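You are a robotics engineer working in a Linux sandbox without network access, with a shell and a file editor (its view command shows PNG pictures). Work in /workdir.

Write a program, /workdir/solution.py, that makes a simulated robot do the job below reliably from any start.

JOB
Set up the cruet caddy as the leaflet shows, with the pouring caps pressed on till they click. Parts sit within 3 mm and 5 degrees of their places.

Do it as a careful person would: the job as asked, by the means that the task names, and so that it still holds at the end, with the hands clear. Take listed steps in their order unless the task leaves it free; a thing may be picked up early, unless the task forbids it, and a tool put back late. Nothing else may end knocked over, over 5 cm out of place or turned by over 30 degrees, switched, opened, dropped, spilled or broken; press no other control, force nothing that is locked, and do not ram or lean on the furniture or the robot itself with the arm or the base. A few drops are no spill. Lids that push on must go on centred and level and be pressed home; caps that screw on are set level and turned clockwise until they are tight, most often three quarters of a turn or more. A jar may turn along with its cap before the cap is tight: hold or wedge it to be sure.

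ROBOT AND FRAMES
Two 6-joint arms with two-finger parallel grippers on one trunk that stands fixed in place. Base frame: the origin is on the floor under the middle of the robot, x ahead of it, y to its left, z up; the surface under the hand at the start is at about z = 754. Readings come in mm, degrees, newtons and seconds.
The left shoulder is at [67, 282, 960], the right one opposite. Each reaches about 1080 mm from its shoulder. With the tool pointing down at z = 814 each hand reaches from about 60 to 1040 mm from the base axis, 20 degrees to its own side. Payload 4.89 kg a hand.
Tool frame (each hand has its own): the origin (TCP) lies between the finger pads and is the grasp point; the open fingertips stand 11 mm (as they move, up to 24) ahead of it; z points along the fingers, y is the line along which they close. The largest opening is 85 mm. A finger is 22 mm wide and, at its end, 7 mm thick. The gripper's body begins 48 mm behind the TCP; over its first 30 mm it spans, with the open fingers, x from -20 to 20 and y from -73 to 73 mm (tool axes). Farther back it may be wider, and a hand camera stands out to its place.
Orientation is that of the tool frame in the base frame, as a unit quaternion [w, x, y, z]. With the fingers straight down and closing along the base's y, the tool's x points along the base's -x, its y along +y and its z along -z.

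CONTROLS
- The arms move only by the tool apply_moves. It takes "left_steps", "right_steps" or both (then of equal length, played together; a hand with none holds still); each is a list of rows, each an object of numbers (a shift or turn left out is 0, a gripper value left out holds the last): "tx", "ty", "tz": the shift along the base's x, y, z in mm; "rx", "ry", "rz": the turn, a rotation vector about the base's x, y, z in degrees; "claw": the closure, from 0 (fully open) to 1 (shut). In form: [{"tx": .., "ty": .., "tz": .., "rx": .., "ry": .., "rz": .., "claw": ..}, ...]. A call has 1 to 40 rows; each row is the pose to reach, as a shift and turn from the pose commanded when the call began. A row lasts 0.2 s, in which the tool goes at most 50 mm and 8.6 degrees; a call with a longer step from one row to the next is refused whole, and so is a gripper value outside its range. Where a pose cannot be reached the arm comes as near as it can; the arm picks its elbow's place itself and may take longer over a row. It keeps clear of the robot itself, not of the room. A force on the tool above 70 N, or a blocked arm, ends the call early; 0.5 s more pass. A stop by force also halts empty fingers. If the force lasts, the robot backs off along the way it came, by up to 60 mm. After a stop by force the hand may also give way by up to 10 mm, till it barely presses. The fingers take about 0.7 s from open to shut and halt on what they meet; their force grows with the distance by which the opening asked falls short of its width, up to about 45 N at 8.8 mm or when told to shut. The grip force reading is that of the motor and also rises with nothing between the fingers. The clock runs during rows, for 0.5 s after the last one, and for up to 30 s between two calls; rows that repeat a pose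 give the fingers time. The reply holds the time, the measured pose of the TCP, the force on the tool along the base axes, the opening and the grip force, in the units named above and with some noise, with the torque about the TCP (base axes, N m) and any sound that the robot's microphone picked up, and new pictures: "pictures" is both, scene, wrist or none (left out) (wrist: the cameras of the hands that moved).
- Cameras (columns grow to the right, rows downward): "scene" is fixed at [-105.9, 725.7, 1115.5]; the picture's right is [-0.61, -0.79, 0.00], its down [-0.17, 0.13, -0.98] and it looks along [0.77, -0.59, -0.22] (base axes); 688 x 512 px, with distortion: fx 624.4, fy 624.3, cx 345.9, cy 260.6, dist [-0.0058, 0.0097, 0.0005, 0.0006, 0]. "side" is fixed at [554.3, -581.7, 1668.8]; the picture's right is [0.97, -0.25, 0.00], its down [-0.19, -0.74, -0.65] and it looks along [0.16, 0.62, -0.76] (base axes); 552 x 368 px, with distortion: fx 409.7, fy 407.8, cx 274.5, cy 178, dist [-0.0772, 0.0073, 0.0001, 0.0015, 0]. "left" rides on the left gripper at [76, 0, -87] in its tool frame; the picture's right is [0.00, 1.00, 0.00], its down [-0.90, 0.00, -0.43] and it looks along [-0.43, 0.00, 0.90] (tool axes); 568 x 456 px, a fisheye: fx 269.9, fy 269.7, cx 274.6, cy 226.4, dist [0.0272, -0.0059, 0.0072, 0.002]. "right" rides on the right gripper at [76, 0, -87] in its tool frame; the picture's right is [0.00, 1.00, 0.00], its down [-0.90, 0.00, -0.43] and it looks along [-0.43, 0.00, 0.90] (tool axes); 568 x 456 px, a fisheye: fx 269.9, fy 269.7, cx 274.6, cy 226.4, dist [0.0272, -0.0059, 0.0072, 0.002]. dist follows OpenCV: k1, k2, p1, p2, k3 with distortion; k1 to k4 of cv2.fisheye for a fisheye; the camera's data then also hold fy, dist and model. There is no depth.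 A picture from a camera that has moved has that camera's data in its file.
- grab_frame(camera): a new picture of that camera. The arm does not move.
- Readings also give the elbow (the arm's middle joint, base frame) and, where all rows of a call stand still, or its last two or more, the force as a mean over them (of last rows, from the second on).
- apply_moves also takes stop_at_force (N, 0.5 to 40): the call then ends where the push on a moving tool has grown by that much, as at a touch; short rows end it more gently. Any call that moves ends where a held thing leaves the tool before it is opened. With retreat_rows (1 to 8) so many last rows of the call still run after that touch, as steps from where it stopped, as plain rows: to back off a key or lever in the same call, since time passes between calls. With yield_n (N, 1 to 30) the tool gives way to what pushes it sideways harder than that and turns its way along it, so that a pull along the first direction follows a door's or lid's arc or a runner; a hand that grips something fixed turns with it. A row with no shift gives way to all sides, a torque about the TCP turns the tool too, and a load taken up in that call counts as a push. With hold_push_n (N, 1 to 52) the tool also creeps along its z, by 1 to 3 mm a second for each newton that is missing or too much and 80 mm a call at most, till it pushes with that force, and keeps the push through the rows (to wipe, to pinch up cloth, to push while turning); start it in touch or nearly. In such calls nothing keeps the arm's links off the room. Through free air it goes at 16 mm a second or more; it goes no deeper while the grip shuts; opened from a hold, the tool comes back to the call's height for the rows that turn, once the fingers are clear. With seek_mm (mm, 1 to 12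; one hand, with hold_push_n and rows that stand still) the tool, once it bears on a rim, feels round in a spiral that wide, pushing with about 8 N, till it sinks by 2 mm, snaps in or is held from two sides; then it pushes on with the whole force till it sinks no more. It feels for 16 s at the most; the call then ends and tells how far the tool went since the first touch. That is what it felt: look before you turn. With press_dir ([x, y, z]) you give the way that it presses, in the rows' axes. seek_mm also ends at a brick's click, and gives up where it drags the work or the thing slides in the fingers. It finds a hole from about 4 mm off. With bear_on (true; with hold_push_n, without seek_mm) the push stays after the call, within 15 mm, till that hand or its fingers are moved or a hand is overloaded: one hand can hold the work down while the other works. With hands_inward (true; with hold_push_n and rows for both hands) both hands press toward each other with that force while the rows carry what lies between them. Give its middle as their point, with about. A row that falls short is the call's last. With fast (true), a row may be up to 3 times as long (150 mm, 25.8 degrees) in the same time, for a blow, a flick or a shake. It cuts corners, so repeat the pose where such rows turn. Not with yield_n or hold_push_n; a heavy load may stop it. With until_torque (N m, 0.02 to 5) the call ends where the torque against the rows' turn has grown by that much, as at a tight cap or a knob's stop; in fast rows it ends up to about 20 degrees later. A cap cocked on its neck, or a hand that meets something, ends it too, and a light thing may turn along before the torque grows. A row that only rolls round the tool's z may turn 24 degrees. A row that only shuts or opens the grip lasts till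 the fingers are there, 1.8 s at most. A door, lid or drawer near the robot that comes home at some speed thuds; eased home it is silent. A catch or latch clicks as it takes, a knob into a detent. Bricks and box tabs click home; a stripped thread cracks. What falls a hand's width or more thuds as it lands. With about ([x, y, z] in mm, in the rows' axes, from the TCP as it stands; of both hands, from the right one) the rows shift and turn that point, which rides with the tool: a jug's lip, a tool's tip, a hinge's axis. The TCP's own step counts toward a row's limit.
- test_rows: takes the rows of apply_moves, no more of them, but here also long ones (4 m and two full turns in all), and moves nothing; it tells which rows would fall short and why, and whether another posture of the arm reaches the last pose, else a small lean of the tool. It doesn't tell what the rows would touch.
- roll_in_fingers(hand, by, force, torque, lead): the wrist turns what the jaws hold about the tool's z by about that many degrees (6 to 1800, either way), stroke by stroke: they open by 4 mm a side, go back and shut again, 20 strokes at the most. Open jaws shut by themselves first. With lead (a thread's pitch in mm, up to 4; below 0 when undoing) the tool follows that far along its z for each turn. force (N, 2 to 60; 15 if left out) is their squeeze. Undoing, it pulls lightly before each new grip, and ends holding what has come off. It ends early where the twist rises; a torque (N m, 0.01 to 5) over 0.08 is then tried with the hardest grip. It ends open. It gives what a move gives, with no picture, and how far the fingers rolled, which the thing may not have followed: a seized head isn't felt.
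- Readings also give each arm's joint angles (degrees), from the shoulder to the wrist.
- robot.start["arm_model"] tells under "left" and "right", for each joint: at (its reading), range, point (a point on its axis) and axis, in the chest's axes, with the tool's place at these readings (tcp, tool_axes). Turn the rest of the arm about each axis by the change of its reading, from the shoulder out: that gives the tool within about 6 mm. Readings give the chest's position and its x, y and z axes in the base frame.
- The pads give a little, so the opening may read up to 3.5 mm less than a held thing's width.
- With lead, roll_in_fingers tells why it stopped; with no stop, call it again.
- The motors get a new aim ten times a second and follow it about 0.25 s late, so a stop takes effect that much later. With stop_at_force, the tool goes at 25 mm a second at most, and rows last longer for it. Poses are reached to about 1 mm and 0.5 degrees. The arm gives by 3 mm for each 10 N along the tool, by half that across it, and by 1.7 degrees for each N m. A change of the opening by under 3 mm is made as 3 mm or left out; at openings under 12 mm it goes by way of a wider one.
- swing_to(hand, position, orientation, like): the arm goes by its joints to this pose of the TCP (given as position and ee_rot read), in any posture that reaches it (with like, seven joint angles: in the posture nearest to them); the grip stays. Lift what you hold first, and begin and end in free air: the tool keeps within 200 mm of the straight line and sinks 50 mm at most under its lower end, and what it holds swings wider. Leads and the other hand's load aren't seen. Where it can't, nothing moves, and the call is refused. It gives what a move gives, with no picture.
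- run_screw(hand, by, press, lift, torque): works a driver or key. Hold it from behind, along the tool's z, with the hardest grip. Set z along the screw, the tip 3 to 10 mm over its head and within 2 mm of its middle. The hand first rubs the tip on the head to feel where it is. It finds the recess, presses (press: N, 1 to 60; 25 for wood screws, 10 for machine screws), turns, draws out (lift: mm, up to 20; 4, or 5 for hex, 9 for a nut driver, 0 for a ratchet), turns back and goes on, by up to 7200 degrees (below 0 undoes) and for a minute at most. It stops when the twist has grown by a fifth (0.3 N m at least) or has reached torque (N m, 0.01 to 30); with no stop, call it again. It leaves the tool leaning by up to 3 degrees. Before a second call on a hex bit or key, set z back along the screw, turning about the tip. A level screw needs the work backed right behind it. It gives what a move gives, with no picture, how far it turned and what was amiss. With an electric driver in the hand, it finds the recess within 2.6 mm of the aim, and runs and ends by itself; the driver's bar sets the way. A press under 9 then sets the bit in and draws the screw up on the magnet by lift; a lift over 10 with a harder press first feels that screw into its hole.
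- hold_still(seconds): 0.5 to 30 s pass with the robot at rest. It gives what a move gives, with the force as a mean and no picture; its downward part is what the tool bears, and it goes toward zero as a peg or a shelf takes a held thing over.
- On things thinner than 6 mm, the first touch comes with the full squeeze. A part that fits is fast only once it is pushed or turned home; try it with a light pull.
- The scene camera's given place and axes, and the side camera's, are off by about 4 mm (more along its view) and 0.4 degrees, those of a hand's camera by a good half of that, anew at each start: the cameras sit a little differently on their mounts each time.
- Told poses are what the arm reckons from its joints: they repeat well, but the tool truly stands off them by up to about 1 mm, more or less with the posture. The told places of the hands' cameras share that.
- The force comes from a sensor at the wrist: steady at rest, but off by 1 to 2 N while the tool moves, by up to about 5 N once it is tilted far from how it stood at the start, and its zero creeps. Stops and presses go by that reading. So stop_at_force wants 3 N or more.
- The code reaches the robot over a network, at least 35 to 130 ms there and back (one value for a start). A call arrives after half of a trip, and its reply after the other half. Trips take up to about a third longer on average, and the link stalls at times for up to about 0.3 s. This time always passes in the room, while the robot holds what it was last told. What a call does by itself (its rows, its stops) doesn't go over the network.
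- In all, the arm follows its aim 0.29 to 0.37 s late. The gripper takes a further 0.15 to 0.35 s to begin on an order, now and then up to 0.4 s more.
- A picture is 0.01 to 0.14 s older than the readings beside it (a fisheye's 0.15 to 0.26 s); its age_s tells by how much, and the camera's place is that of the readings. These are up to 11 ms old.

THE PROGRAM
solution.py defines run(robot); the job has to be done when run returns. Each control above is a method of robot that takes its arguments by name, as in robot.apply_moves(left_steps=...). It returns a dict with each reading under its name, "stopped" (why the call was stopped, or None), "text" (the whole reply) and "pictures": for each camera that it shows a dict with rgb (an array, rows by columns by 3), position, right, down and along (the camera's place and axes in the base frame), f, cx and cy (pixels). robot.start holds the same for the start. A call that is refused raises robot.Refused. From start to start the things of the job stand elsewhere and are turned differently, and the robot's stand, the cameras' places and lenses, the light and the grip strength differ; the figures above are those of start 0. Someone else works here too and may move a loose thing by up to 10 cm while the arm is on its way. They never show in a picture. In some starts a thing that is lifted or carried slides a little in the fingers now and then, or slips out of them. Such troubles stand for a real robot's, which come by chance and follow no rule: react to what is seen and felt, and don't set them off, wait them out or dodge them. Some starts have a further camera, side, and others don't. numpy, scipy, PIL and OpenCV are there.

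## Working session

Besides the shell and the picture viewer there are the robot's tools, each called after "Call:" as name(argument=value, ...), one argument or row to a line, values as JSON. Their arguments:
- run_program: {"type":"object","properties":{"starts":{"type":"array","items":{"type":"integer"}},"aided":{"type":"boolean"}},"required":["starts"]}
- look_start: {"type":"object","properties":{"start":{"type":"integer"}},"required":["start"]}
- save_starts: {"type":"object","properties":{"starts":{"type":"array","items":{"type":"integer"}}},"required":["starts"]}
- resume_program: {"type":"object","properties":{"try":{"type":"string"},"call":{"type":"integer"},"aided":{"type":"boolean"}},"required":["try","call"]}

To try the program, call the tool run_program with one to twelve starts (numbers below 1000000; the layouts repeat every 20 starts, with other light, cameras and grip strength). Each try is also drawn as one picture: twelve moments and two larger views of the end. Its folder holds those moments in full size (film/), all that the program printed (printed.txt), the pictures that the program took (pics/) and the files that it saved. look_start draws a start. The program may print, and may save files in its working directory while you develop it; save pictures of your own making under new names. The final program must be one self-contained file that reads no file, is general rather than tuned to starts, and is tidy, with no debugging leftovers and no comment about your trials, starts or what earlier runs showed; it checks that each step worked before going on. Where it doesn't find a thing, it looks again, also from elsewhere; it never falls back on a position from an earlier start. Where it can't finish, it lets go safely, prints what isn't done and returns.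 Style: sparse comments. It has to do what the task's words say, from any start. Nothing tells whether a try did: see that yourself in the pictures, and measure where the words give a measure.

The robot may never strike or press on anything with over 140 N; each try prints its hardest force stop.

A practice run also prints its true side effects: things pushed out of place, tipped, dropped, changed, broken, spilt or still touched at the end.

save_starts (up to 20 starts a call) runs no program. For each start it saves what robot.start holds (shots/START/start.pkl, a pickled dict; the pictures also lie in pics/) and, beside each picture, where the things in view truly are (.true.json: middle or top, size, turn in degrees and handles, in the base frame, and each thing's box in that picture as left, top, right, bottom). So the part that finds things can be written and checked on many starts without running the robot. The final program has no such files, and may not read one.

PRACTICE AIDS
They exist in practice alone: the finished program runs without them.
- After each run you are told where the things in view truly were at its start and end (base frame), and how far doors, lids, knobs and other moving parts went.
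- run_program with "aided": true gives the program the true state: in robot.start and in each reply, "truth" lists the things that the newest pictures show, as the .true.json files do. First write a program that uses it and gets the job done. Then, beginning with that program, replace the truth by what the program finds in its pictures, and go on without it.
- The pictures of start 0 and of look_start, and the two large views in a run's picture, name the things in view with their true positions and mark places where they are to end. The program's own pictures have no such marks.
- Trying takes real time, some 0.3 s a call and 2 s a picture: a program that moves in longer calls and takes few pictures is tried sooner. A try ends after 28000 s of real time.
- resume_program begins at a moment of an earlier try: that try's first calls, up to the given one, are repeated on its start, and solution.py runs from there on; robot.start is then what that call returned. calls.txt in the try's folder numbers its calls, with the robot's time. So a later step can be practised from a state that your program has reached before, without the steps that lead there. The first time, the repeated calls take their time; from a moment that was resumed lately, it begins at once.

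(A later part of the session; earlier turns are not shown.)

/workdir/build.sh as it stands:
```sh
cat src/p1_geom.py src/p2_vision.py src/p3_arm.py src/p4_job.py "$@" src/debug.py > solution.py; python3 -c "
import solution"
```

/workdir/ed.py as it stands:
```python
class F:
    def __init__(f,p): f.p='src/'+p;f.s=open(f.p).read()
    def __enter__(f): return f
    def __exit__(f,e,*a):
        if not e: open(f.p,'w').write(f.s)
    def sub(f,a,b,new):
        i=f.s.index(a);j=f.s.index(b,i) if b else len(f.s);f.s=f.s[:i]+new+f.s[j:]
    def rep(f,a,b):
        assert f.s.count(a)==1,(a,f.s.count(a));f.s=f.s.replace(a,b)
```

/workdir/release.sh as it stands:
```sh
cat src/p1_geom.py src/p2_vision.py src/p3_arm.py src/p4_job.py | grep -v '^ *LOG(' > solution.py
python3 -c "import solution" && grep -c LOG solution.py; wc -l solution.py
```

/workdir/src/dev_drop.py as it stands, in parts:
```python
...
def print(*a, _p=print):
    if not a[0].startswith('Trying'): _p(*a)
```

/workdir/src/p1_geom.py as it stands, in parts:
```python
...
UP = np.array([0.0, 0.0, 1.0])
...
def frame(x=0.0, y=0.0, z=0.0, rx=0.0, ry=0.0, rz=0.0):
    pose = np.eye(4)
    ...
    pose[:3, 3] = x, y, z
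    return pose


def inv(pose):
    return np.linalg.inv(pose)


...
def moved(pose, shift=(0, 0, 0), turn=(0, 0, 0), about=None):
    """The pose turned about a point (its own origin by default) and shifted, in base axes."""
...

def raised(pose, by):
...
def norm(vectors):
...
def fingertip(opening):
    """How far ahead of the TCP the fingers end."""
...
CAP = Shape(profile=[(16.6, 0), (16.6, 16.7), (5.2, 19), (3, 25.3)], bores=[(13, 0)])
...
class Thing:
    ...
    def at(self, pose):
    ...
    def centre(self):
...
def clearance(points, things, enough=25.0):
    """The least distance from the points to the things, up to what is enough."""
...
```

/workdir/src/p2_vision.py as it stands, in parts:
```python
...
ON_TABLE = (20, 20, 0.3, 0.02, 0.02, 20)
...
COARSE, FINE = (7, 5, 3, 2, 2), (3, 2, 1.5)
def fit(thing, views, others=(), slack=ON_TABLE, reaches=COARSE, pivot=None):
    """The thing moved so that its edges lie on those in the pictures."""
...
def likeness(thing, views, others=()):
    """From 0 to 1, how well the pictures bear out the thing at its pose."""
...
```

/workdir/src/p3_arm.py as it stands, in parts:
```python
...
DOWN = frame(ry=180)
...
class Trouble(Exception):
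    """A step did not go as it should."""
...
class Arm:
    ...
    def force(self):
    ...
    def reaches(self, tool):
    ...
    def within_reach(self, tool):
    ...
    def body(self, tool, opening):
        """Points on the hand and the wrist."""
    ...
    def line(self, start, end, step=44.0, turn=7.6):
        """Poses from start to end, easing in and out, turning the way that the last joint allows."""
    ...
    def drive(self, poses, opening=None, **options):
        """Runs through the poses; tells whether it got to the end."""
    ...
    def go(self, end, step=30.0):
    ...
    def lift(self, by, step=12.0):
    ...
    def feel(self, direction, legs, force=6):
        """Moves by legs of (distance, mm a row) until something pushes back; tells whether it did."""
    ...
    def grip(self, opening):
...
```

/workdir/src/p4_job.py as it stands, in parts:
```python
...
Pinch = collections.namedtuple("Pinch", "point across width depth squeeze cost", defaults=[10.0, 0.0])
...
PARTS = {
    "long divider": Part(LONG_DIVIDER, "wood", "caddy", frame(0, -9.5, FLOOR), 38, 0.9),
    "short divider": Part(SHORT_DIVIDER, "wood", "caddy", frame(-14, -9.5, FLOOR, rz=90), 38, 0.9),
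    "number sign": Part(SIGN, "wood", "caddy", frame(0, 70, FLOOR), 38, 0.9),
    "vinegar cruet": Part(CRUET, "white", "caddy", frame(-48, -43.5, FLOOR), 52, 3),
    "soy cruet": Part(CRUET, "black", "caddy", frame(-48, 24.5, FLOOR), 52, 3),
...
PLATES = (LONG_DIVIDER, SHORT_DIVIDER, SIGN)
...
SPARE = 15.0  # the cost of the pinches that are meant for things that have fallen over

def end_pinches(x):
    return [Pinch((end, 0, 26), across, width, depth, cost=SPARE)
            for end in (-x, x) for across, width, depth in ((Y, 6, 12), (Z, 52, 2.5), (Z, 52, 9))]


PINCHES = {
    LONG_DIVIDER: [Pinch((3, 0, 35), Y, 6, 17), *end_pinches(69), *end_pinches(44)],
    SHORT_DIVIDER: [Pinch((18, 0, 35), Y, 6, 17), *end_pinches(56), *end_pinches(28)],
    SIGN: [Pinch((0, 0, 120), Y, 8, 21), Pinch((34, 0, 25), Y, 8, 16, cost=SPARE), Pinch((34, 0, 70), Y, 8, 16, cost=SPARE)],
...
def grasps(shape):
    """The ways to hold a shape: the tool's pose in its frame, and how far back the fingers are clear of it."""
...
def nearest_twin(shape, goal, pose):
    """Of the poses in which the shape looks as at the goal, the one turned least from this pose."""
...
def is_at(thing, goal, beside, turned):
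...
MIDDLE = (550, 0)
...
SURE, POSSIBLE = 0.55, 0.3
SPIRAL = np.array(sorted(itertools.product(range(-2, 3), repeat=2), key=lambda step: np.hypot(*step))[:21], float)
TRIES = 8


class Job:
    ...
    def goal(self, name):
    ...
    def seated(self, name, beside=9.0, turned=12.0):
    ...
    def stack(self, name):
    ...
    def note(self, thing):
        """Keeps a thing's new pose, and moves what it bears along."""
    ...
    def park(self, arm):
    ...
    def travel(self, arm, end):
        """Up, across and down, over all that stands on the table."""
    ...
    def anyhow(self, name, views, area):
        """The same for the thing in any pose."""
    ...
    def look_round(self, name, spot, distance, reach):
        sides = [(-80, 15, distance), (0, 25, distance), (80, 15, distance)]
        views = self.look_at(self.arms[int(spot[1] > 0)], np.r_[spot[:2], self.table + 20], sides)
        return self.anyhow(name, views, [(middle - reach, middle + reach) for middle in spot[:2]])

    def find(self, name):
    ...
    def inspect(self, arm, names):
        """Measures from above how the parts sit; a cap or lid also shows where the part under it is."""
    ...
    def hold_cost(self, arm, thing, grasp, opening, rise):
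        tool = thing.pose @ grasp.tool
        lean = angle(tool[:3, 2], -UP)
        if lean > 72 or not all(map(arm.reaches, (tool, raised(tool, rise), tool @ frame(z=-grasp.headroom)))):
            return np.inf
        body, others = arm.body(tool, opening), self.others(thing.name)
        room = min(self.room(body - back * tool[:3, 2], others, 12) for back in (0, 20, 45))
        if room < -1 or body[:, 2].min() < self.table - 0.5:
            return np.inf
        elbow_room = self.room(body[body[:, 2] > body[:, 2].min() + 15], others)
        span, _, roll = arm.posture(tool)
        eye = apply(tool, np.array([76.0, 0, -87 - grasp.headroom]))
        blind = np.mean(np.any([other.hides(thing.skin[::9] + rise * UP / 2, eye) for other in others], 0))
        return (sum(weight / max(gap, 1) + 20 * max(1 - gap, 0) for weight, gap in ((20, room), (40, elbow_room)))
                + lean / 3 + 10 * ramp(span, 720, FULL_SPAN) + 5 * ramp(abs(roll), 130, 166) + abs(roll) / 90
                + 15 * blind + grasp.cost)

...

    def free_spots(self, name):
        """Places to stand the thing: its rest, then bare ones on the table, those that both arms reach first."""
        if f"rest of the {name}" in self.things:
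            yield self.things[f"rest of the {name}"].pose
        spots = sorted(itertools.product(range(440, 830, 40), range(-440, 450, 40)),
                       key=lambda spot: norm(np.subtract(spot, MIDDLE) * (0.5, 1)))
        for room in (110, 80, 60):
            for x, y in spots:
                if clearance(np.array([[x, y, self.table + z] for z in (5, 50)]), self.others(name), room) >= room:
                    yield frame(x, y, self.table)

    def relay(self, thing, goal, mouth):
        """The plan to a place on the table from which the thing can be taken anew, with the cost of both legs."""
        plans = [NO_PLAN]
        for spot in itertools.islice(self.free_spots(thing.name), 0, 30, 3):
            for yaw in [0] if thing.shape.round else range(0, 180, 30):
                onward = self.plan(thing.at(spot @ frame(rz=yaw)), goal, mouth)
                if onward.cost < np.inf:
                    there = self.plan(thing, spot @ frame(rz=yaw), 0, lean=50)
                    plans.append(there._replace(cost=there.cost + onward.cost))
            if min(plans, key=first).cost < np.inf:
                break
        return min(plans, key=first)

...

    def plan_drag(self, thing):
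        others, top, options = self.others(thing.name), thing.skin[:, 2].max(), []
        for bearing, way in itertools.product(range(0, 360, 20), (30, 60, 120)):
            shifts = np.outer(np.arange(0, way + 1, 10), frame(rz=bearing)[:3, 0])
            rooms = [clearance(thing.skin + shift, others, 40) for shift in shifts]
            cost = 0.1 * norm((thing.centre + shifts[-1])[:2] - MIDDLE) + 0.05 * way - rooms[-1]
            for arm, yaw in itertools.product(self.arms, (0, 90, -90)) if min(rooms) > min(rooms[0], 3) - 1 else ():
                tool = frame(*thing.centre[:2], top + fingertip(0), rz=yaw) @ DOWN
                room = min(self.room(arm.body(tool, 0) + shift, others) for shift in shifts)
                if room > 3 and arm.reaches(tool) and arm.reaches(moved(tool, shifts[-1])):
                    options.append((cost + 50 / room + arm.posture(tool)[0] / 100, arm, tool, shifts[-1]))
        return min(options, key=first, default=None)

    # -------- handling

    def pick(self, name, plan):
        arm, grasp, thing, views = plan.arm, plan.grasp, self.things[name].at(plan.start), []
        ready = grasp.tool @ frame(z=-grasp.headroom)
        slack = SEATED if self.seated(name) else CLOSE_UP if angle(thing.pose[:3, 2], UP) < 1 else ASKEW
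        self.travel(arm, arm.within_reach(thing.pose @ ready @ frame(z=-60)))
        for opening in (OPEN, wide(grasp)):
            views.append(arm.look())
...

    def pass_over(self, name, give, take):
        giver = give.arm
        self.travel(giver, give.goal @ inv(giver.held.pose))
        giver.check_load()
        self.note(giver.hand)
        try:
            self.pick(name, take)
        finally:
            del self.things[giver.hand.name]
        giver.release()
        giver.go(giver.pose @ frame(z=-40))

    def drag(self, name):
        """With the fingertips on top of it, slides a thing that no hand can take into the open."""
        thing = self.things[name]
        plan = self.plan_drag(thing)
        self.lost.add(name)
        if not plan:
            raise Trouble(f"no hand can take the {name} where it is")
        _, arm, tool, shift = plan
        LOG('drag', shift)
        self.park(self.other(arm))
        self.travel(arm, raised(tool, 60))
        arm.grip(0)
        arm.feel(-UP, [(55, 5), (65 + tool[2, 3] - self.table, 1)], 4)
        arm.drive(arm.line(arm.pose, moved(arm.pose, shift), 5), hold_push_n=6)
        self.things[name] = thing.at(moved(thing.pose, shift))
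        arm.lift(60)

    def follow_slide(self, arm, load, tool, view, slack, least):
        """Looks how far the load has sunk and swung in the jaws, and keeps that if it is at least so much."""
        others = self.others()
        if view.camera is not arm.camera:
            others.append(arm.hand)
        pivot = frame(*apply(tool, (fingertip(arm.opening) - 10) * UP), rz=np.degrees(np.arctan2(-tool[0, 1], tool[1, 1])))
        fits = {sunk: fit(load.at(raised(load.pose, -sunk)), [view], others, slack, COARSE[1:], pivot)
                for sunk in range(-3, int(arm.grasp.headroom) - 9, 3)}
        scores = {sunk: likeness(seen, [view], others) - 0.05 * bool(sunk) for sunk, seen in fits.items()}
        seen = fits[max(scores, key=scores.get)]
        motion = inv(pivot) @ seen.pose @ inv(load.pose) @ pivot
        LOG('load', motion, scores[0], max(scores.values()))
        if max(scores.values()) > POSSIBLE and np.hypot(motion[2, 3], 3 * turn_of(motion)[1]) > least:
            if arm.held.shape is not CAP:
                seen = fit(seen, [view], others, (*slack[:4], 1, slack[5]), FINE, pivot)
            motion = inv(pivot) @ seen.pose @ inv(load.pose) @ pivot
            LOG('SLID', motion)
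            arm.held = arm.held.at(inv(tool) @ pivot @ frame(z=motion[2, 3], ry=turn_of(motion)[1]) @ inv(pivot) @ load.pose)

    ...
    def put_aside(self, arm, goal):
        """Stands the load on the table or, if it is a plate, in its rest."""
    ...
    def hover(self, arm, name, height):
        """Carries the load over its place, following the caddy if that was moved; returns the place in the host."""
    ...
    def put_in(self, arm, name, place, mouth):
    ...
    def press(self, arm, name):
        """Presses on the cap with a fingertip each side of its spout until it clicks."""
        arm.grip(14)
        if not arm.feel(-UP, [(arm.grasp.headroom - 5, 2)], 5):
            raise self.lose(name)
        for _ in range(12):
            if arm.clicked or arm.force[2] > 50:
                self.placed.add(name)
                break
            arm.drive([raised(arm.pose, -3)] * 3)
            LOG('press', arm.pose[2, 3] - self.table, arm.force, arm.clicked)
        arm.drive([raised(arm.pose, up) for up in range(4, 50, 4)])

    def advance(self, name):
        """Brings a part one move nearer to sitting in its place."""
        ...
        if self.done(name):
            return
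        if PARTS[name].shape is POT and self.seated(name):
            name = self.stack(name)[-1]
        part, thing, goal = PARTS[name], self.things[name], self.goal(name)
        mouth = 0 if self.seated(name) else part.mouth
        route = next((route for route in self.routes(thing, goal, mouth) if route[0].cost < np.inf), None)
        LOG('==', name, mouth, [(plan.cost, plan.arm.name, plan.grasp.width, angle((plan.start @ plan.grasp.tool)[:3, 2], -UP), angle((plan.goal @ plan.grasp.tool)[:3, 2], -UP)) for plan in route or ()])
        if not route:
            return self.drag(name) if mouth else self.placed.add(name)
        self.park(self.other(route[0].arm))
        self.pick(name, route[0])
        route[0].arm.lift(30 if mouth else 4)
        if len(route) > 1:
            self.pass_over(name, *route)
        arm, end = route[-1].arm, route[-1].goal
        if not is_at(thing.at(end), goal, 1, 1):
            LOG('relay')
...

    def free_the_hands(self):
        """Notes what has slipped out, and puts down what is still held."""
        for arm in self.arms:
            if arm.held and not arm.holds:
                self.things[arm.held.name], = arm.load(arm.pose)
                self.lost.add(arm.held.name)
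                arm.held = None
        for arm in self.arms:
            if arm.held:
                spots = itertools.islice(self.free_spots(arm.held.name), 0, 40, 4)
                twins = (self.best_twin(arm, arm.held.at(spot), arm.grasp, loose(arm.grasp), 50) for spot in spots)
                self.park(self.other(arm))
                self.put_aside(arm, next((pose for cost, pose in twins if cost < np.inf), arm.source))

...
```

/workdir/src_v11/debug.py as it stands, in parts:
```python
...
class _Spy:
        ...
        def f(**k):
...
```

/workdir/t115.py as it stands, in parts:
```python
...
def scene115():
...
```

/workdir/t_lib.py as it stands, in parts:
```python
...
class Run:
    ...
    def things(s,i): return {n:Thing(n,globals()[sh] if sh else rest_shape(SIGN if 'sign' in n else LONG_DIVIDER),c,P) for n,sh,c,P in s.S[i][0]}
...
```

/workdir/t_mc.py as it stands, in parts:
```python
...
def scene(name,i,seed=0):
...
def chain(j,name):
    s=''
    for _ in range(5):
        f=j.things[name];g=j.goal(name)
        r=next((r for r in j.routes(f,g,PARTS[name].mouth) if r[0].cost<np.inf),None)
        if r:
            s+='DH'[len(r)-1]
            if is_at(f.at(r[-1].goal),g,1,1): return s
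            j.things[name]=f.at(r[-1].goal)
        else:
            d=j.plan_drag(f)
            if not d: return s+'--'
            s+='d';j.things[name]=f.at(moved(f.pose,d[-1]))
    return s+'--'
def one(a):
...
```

```bash
cd /workdir && cp -r src src_v16 && python3 - <<'EOF'
from ed import F
with F('p4_job.py') as f:
    f.sub('    def free_spots(self, name):','    def relay(','''    def bare_spots(self, name):
        """Places on the table with room for the thing, first those that both arms reach."""
        spots = sorted(itertools.product(range(440, 830, 40), range(-440, 450, 40)),
                       key=lambda spot: norm(np.subtract(spot, MIDDLE) * (0.5, 1)))
        for room in (110, 80, 60):
            for x, y in spots:
                if clearance(np.array([[x, y, self.table + z] for z in (5, 50)]), self.others(name), room) >= room:
                    yield frame(x, y, self.table)

    def stands(self, name):
        """Places to stand the thing: its rest if it has one, then the table."""
        if f"rest of the {name}" in self.things:
            yield self.things[f"rest of the {name}"].pose
        yield from self.bare_spots(name)

''')
    f.s=f.s.replace('self.free_spots(','self.stands(')
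    f.sub('    def plan_drag(self, thing):','    # -------- handling','''    def plan_shift(self, thing):
        """The plan that carries the thing to a bare place, lying as it does."""
        lying = frame(*-thing.centre[:2], -thing.skin[:, 2].min()) @ thing.pose
        spots = (spot for spot in self.bare_spots(thing.name) if norm(spot[:2, 3] - thing.centre[:2]) > 80)
        return min((self.plan(thing, spot @ frame(rz=yaw) @ lying, 0, MOST_LEAN)
                    for spot in itertools.islice(spots, 0, 10, 4) for yaw in range(0, 360, 90)), key=first)

    def plan_drag(self, thing):
        """The cost, the arm, the tool's pose and its shift that slide the thing into the open."""
        others, skin, drags = self.others(thing.name), thing.skin, []
        top = skin[skin[:, 2] > skin[:, 2].max() - 2]
        for bearing, way in itertools.product(range(0, 360, 20), (30, 60, 120)):
            shifts = np.outer(np.arange(0, way + 1, 10), frame(rz=bearing)[:3, 0])
            rooms = [clearance(skin + shift, others, 40) for shift in shifts]
            if min(rooms) > min(rooms[0], 3) - 2:
                drags.append((0.1 * norm((thing.centre + shifts[-1])[:2] - MIDDLE) + 0.05 * way - rooms[-1], shifts))
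        for _, shifts in sorted(drags, key=first):
            ahead, options = top[np.argmax(top @ shifts[-1])] - top.mean(0), []
            for arm, lead, yaw, lean in itertools.product(self.arms, (0, 0.7), (0, 90, -90), 20 * SPIRAL[:9]):
                tool = frame(*top.mean(0) + lead * ahead, *lean) @ frame(rz=yaw) @ DOWN @ frame(z=-fingertip(0) - 3)
                if arm.reaches(raised(tool, 40)) and arm.reaches(moved(tool, shifts[-1])):
                    room = min(self.room(arm.body(tool, 0) + shift, others) for shift in shifts)
                    if room > 3:
                        options.append((50 / room + 5 * lead + norm(lean) / 5, arm, tool, shifts[-1]))
            if options:
                return min(options, key=first)
        raise Trouble(f"no hand can take the {thing.name} where it is")

''')
    f.sub('    def drag(self, name):','    def follow_slide','''    def drag(self, thing):
        """Slides a thing with the fingertips on top of it."""
        self.lost.add(thing.name)
        _, arm, tool, shift = self.plan_drag(thing)
        LOG('drag', shift)
        self.park(self.other(arm))
        self.travel(arm, arm.within_reach(tool @ frame(z=-100)))
        arm.grip(0)
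        arm.go(raised(tool, 10), 15)
        arm.feel(-UP, [(tool[2, 3] - self.table, 1)], 4)
        arm.drive(arm.line(arm.pose, moved(arm.pose, shift), 5), hold_push_n=6, press_dir=[0, 0, -1])
        self.things[thing.name] = thing.at(moved(thing.pose, shift))
        arm.go(arm.within_reach(arm.pose @ frame(z=-100)))

    def make_room(self, thing):
        """Gets a thing that no hand can take to its place into the open, or else what stands close by."""
        near = [other for other in self.others(thing.name)
                if other.name in PARTS and other.shape not in PLATES and not self.seated(other.name)
                and clearance(thing.skin, [other], 50) < 50]
        for other in (thing, *near):
            plan = self.plan_shift(other)
            if plan.cost < np.inf:
                LOG('== shift', other.name, plan.cost)
                self.take(other.name, [plan], 30)
                return self.put_aside(plan.arm, plan.goal)
        return self.drag(thing)

''')
    f.rep('''    def pass_over(self, name, give, take):''','''    def take(self, name, route, rise):
        self.park(self.other(route[0].arm))
        self.pick(name, route[0])
        route[0].arm.lift(rise)
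        if len(route) > 1:
            self.pass_over(name, *route)

    def pass_over(self, name, give, take):''')
    f.sub('''        if not route:
            return self.drag''','    def free_the_hands','''        if route:
            self.take(name, route, 30 if mouth else 4)
            if is_at(thing.at(route[-1].goal), goal, 1, 1):
                self.seat(name, route[-1], mouth)
            else:
                LOG('relay')
                self.put_aside(route[-1].arm, route[-1].goal)
        elif mouth:
            self.make_room(thing)
        else:
            self.placed.add(name)

    def seat(self, name, plan, mouth):
        """Puts the held part in its place and measures it there; with no mouth it is only set straight."""
        part, arm = PARTS[name], plan.arm
        if mouth:
            place = self.hover(arm, name, mouth + 45)
        else:
            place = inv(self.things[part.host].pose) @ nearest_twin(part.shape, self.goal(name), plan.start)
        arm.clicked = False
        self.put_in(arm, name, place, mouth)
        if part.shape is not CAP or self.press(arm, name):
            self.placed.add(name)
        self.inspect(arm, self.stack(name)[-1:])
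        self.just_found.clear()
        if mouth and part.play > 2 and not self.seated(name, 1.6, 2.5):
            self.placed.discard(name)

''')
    f.rep('''            if arm.clicked or arm.force[2] > 50:
                self.placed.add(name)
                break
''','''            home = arm.clicked or arm.force[2] > 50
            if home:
                break
''')
    f.rep('''for up in range(4, 50, 4)])
''','''for up in range(4, 50, 4)])
        return home
''')
    f.rep('''until it clicks."""''','''; tells whether it clicked home."""''');f.rep('spout ; tells','spout; tells')
    f.rep("if lean > 72 or","if lean > MOST_LEAN or")
    f.rep("TRIES = 8\n","MOST_LEAN = 72\nTRIES = 8\n")
    f.rep('''        return self.anyhow(name, views, [(middle - reach, middle + reach) for middle in spot[:2]])
''','''        for other in self.others(name):
            if other.name in PARTS and not self.seated(other.name) and norm((other.centre - spot)[:2]) < reach + 70:
                self.follow_nudge(other, views)
        return self.anyhow(name, views, [(middle - reach, middle + reach) for middle in spot[:2]])

    def follow_nudge(self, thing, views):
        others = self.others(thing.name)
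        seen = fit(thing, views, others, ON_TABLE, (12, *COARSE))
        if likeness(seen, views, others) > max(SURE, likeness(thing, views, others) + 0.2):
            LOG('nudged', thing.name, inv(thing.pose) @ seen.pose)
            self.note(seen)
''')
EOF
cat mc.txt | tail -1; sh release.sh; python3 - <<'EOF'
s=open('t_mc.py').read()
a=s.index("            d=j.plan_drag(f)");b=s.index("    return s+'--'\ndef one")
s=s[:a]+"""            def take(n,route,rise): j.n=n
            def put(arm,goal):
                nonlocal s
                s+='S' if j.n==name else 'n';j.things[j.n]=j.things[j.n].at(goal)
            def drag(t):
                nonlocal s
                d=j.plan_drag(t);s+='d';j.things[name]=f.at(moved(f.pose,d[-1]))
            j.take,j.put_aside,j.drag=take,put,drag
            try: j.make_room(f)
            except Trouble: break
"""+s[b:]
open('t_mc.py','w').write(s)
EOF
python3 - <<'EOF'
from t115 import *
for a in [('long divider',5,0),('long divider',5,2),('long divider',16,2),('wipes carton',7,1),('wipes carton',7,2)]:
    t=time.time();print(a,one(a),round(time.time()-t))
j=scene115();th=j.things['vinegar cruet'];t=time.time();print(j.plan_shift(th).cost,j.plan_shift(j.things['wipes carton']).cost,time.time()-t,j.plan_drag(th)[::3])
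EOF
```

```text
wipes carton {'HD': 24, 'DD': 34, '--(7/1: 1074,-151)': 1, '--(7/2: 1008,-54)': 1} 199s
0
1631 solution.py
('long divider', 5, 0) nH 81s 82
('long divider', 5, 2) nH 82s 82
('long divider', 16, 2) --(16/2: 620,168) 9
('wipes carton', 7, 1) --(7/1: 1074,-151) 20
('wipes carton', 7, 2) ndDD 57
197.41546407004398 15.587365463110167 15.93173360824585 (np.float64(6.0948335821495085), array([-112.76311449,   41.0424172 ,    0.        ]))
```

```bash
cd /workdir && tail -1 mc.txt | cut -c1-600; cat > plot.py <<'EOF'
from t_mc import *
def plot(j,name,k=.55):
    im=np.full((int(900*k),int(1200*k),3),255,np.uint8)
    for t in j.others():
        P=t.skin
        for p in P: cv2.circle(im,(int((600-p[1])*k),int((1200-p[0])*k)),1,(0,0,255) if t.name==name else (int(min(255,(p[2]-754)*2)),120,0),-1)
    return im
if __name__=='__main__':
    cv2.imwrite('v/a.png',np.hstack([plot(scene(*a),a[0]) for a in [('long divider',16,2),('wipes carton',7,1)]]))
EOF
python3 plot.py
```

```text
wipes carton {'HD': 24, 'DD': 34, '--(7/1: 1074,-151)': 1, '--(7/2: 1008,-54)': 1} 199s
```

View /workdir/v/a.png

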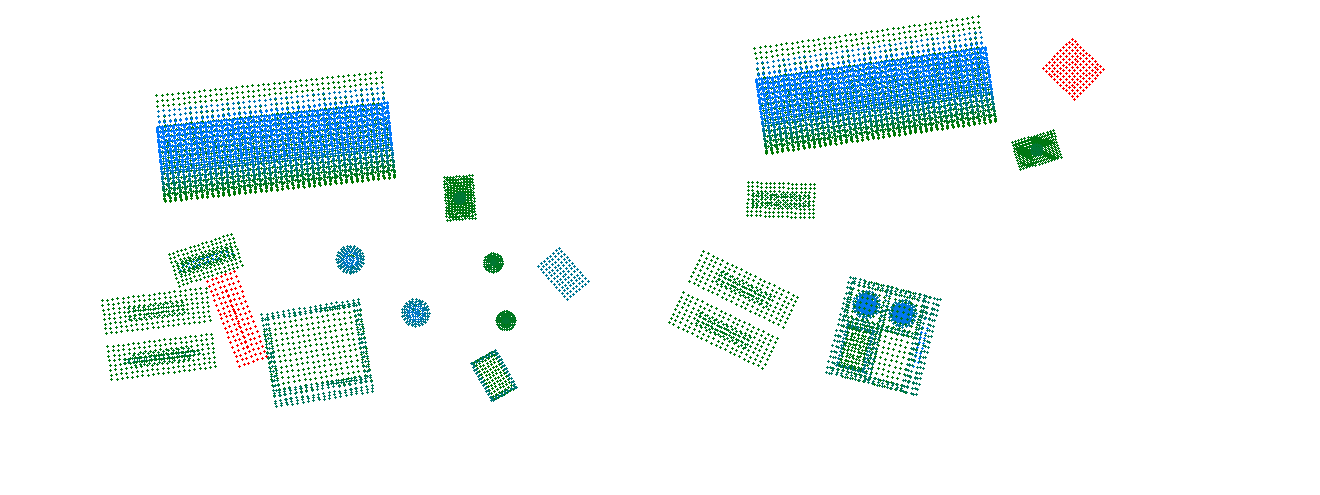

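```bash
cd /workdir && sleep 200; tail -1 mc.txt | cut -c1-900; pkill -f t_mc.py; timeout 350 python3 - <<'EOF'
from t_mc import *
print({n:len(grasps(p.shape)) for n,p in PARTS.items()})
import cProfile,pstats
pr=cProfile.Profile();pr.enable()
for a in [('pot lid',0,0),('pot lid',1,0)]:
    t=time.time();print(a,one(a),round(time.time()-t),flush=True)
pr.disable();pstats.Stats(pr).sort_stats('cumtime').print_stats(14)
EOF
```

```text
wipes carton {'HD': 24, 'DD': 34, '--(7/1: 1074,-151)': 1, '--(7/2: 1008,-54)': 1} 199s
{'long divider': 344, 'short divider': 352, 'number sign': 48, 'vinegar cruet': 80, 'soy cruet': 80, 'blue cap': 96, 'red cap': 96, 'chilli pot': 154, 'wipes carton': 148, 'pot lid': 180}
('pot lid', 0, 0) HD 44
('pot lid', 1, 0) HD 39
         59964881 function calls (59903629 primitive calls) in 82.719 seconds

   Ordered by: cumulative time
   List reduced from 220 to 14 due to restriction <14>

   ncalls  tottime  percall  cumtime  percall filename:lineno(function)
        2    0.000    0.000   82.719   41.360 /workdir/t_mc.py:58(one)
        2    0.000    0.000   82.708   41.354 /workdir/t_mc.py:37(chain)
       12    0.001    0.000   82.707    6.892 /workdir/solution.py:1309(routes)
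        4    0.000    0.000   82.707   20.677 {built-in method builtins.next}
        8    0.000    0.000   82.707   10.338 /workdir/t_mc.py:41(<genexpr>)
    35728    0.283    0.000   79.274    0.002 /workdir/solution.py:1236(best_twin)
    71728    1.902    0.000   78.463    0.001 /workdir/solution.py:1219(hold_cost)
      244    0.305    0.001   77.288    0.317 /workdir/solution.py:1242(plan)
        2    0.005    0.003   76.098   38.049 /workdir/solution.py:1268(relay)
    58074    0.114    0.000   48.138    0.001 /workdir/solution.py:1035(room)
    58737   10.777    0.000   48.049    0.001 /workdir/solution.py:293(clearance)
247559/186309    0.094    0.000   37.415    0.000 {built-in method builtins.min}
    59480    0.525    0.000   36.502    0.001 /workdir/solution.py:1225(<genexpr>)
  2632621   18.376    0.000   18.376    0.000 {method 'reduce' of 'numpy.ufunc' objects}
```

```bash
cd /workdir && python3 - <<'EOF'
from ed import F
with F('p4_job.py') as f:
    f.rep('''                onward = self.plan(thing.at(spot @ frame(rz=yaw)), goal, mouth)
                if onward.cost < np.inf:
                    there = self.plan(thing, spot @ frame(rz=yaw), 0, lean=50)
''','''                there = self.plan(thing, spot @ frame(rz=yaw), 0, lean=50)
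                if there.cost < np.inf:
                    onward = self.plan(thing.at(there.goal), goal, mouth)
''')
    f.rep('''def end_pinches(x):
    return [Pinch((end, 0, 26), across, width, depth, cost=SPARE)
            for end in (-x, x) for across, width, depth in ((Y, 6, 12), (Z, 52, 2.5), (Z, 52, 9))]
''','''def spare_pinches(*xs):
    return [Pinch((x, 0, 26), across, width, depth, cost=SPARE)
            for x in xs for across, width, depth in ((Y, 6, 12), (Z, 52, 2.5), (Z, 52, 9))]
''')
    f.rep("*end_pinches(69), *end_pinches(44)","*spare_pinches(-69, -44, 12, 44, 69)")
    f.rep("*end_pinches(56), *end_pinches(28)","*spare_pinches(-56, -28, 28, 56)")
EOF
sh build.sh; python3 - <<'EOF'
from t_mc import *
for a in [('pot lid',0,0),('pot lid',1,0),('pot lid',2,0),('pot lid',3,0),('long divider',16,2)]:
    t=time.time();print(a,one(a),round(time.time()-t),flush=True)
EOF
```

```text
('pot lid', 0, 0) HD 4
('pot lid', 1, 0) HD 3
('pot lid', 2, 0) HD 4
('pot lid', 3, 0) HD 4
('long divider', 16, 2) --(16/2: 620,168) 9
```

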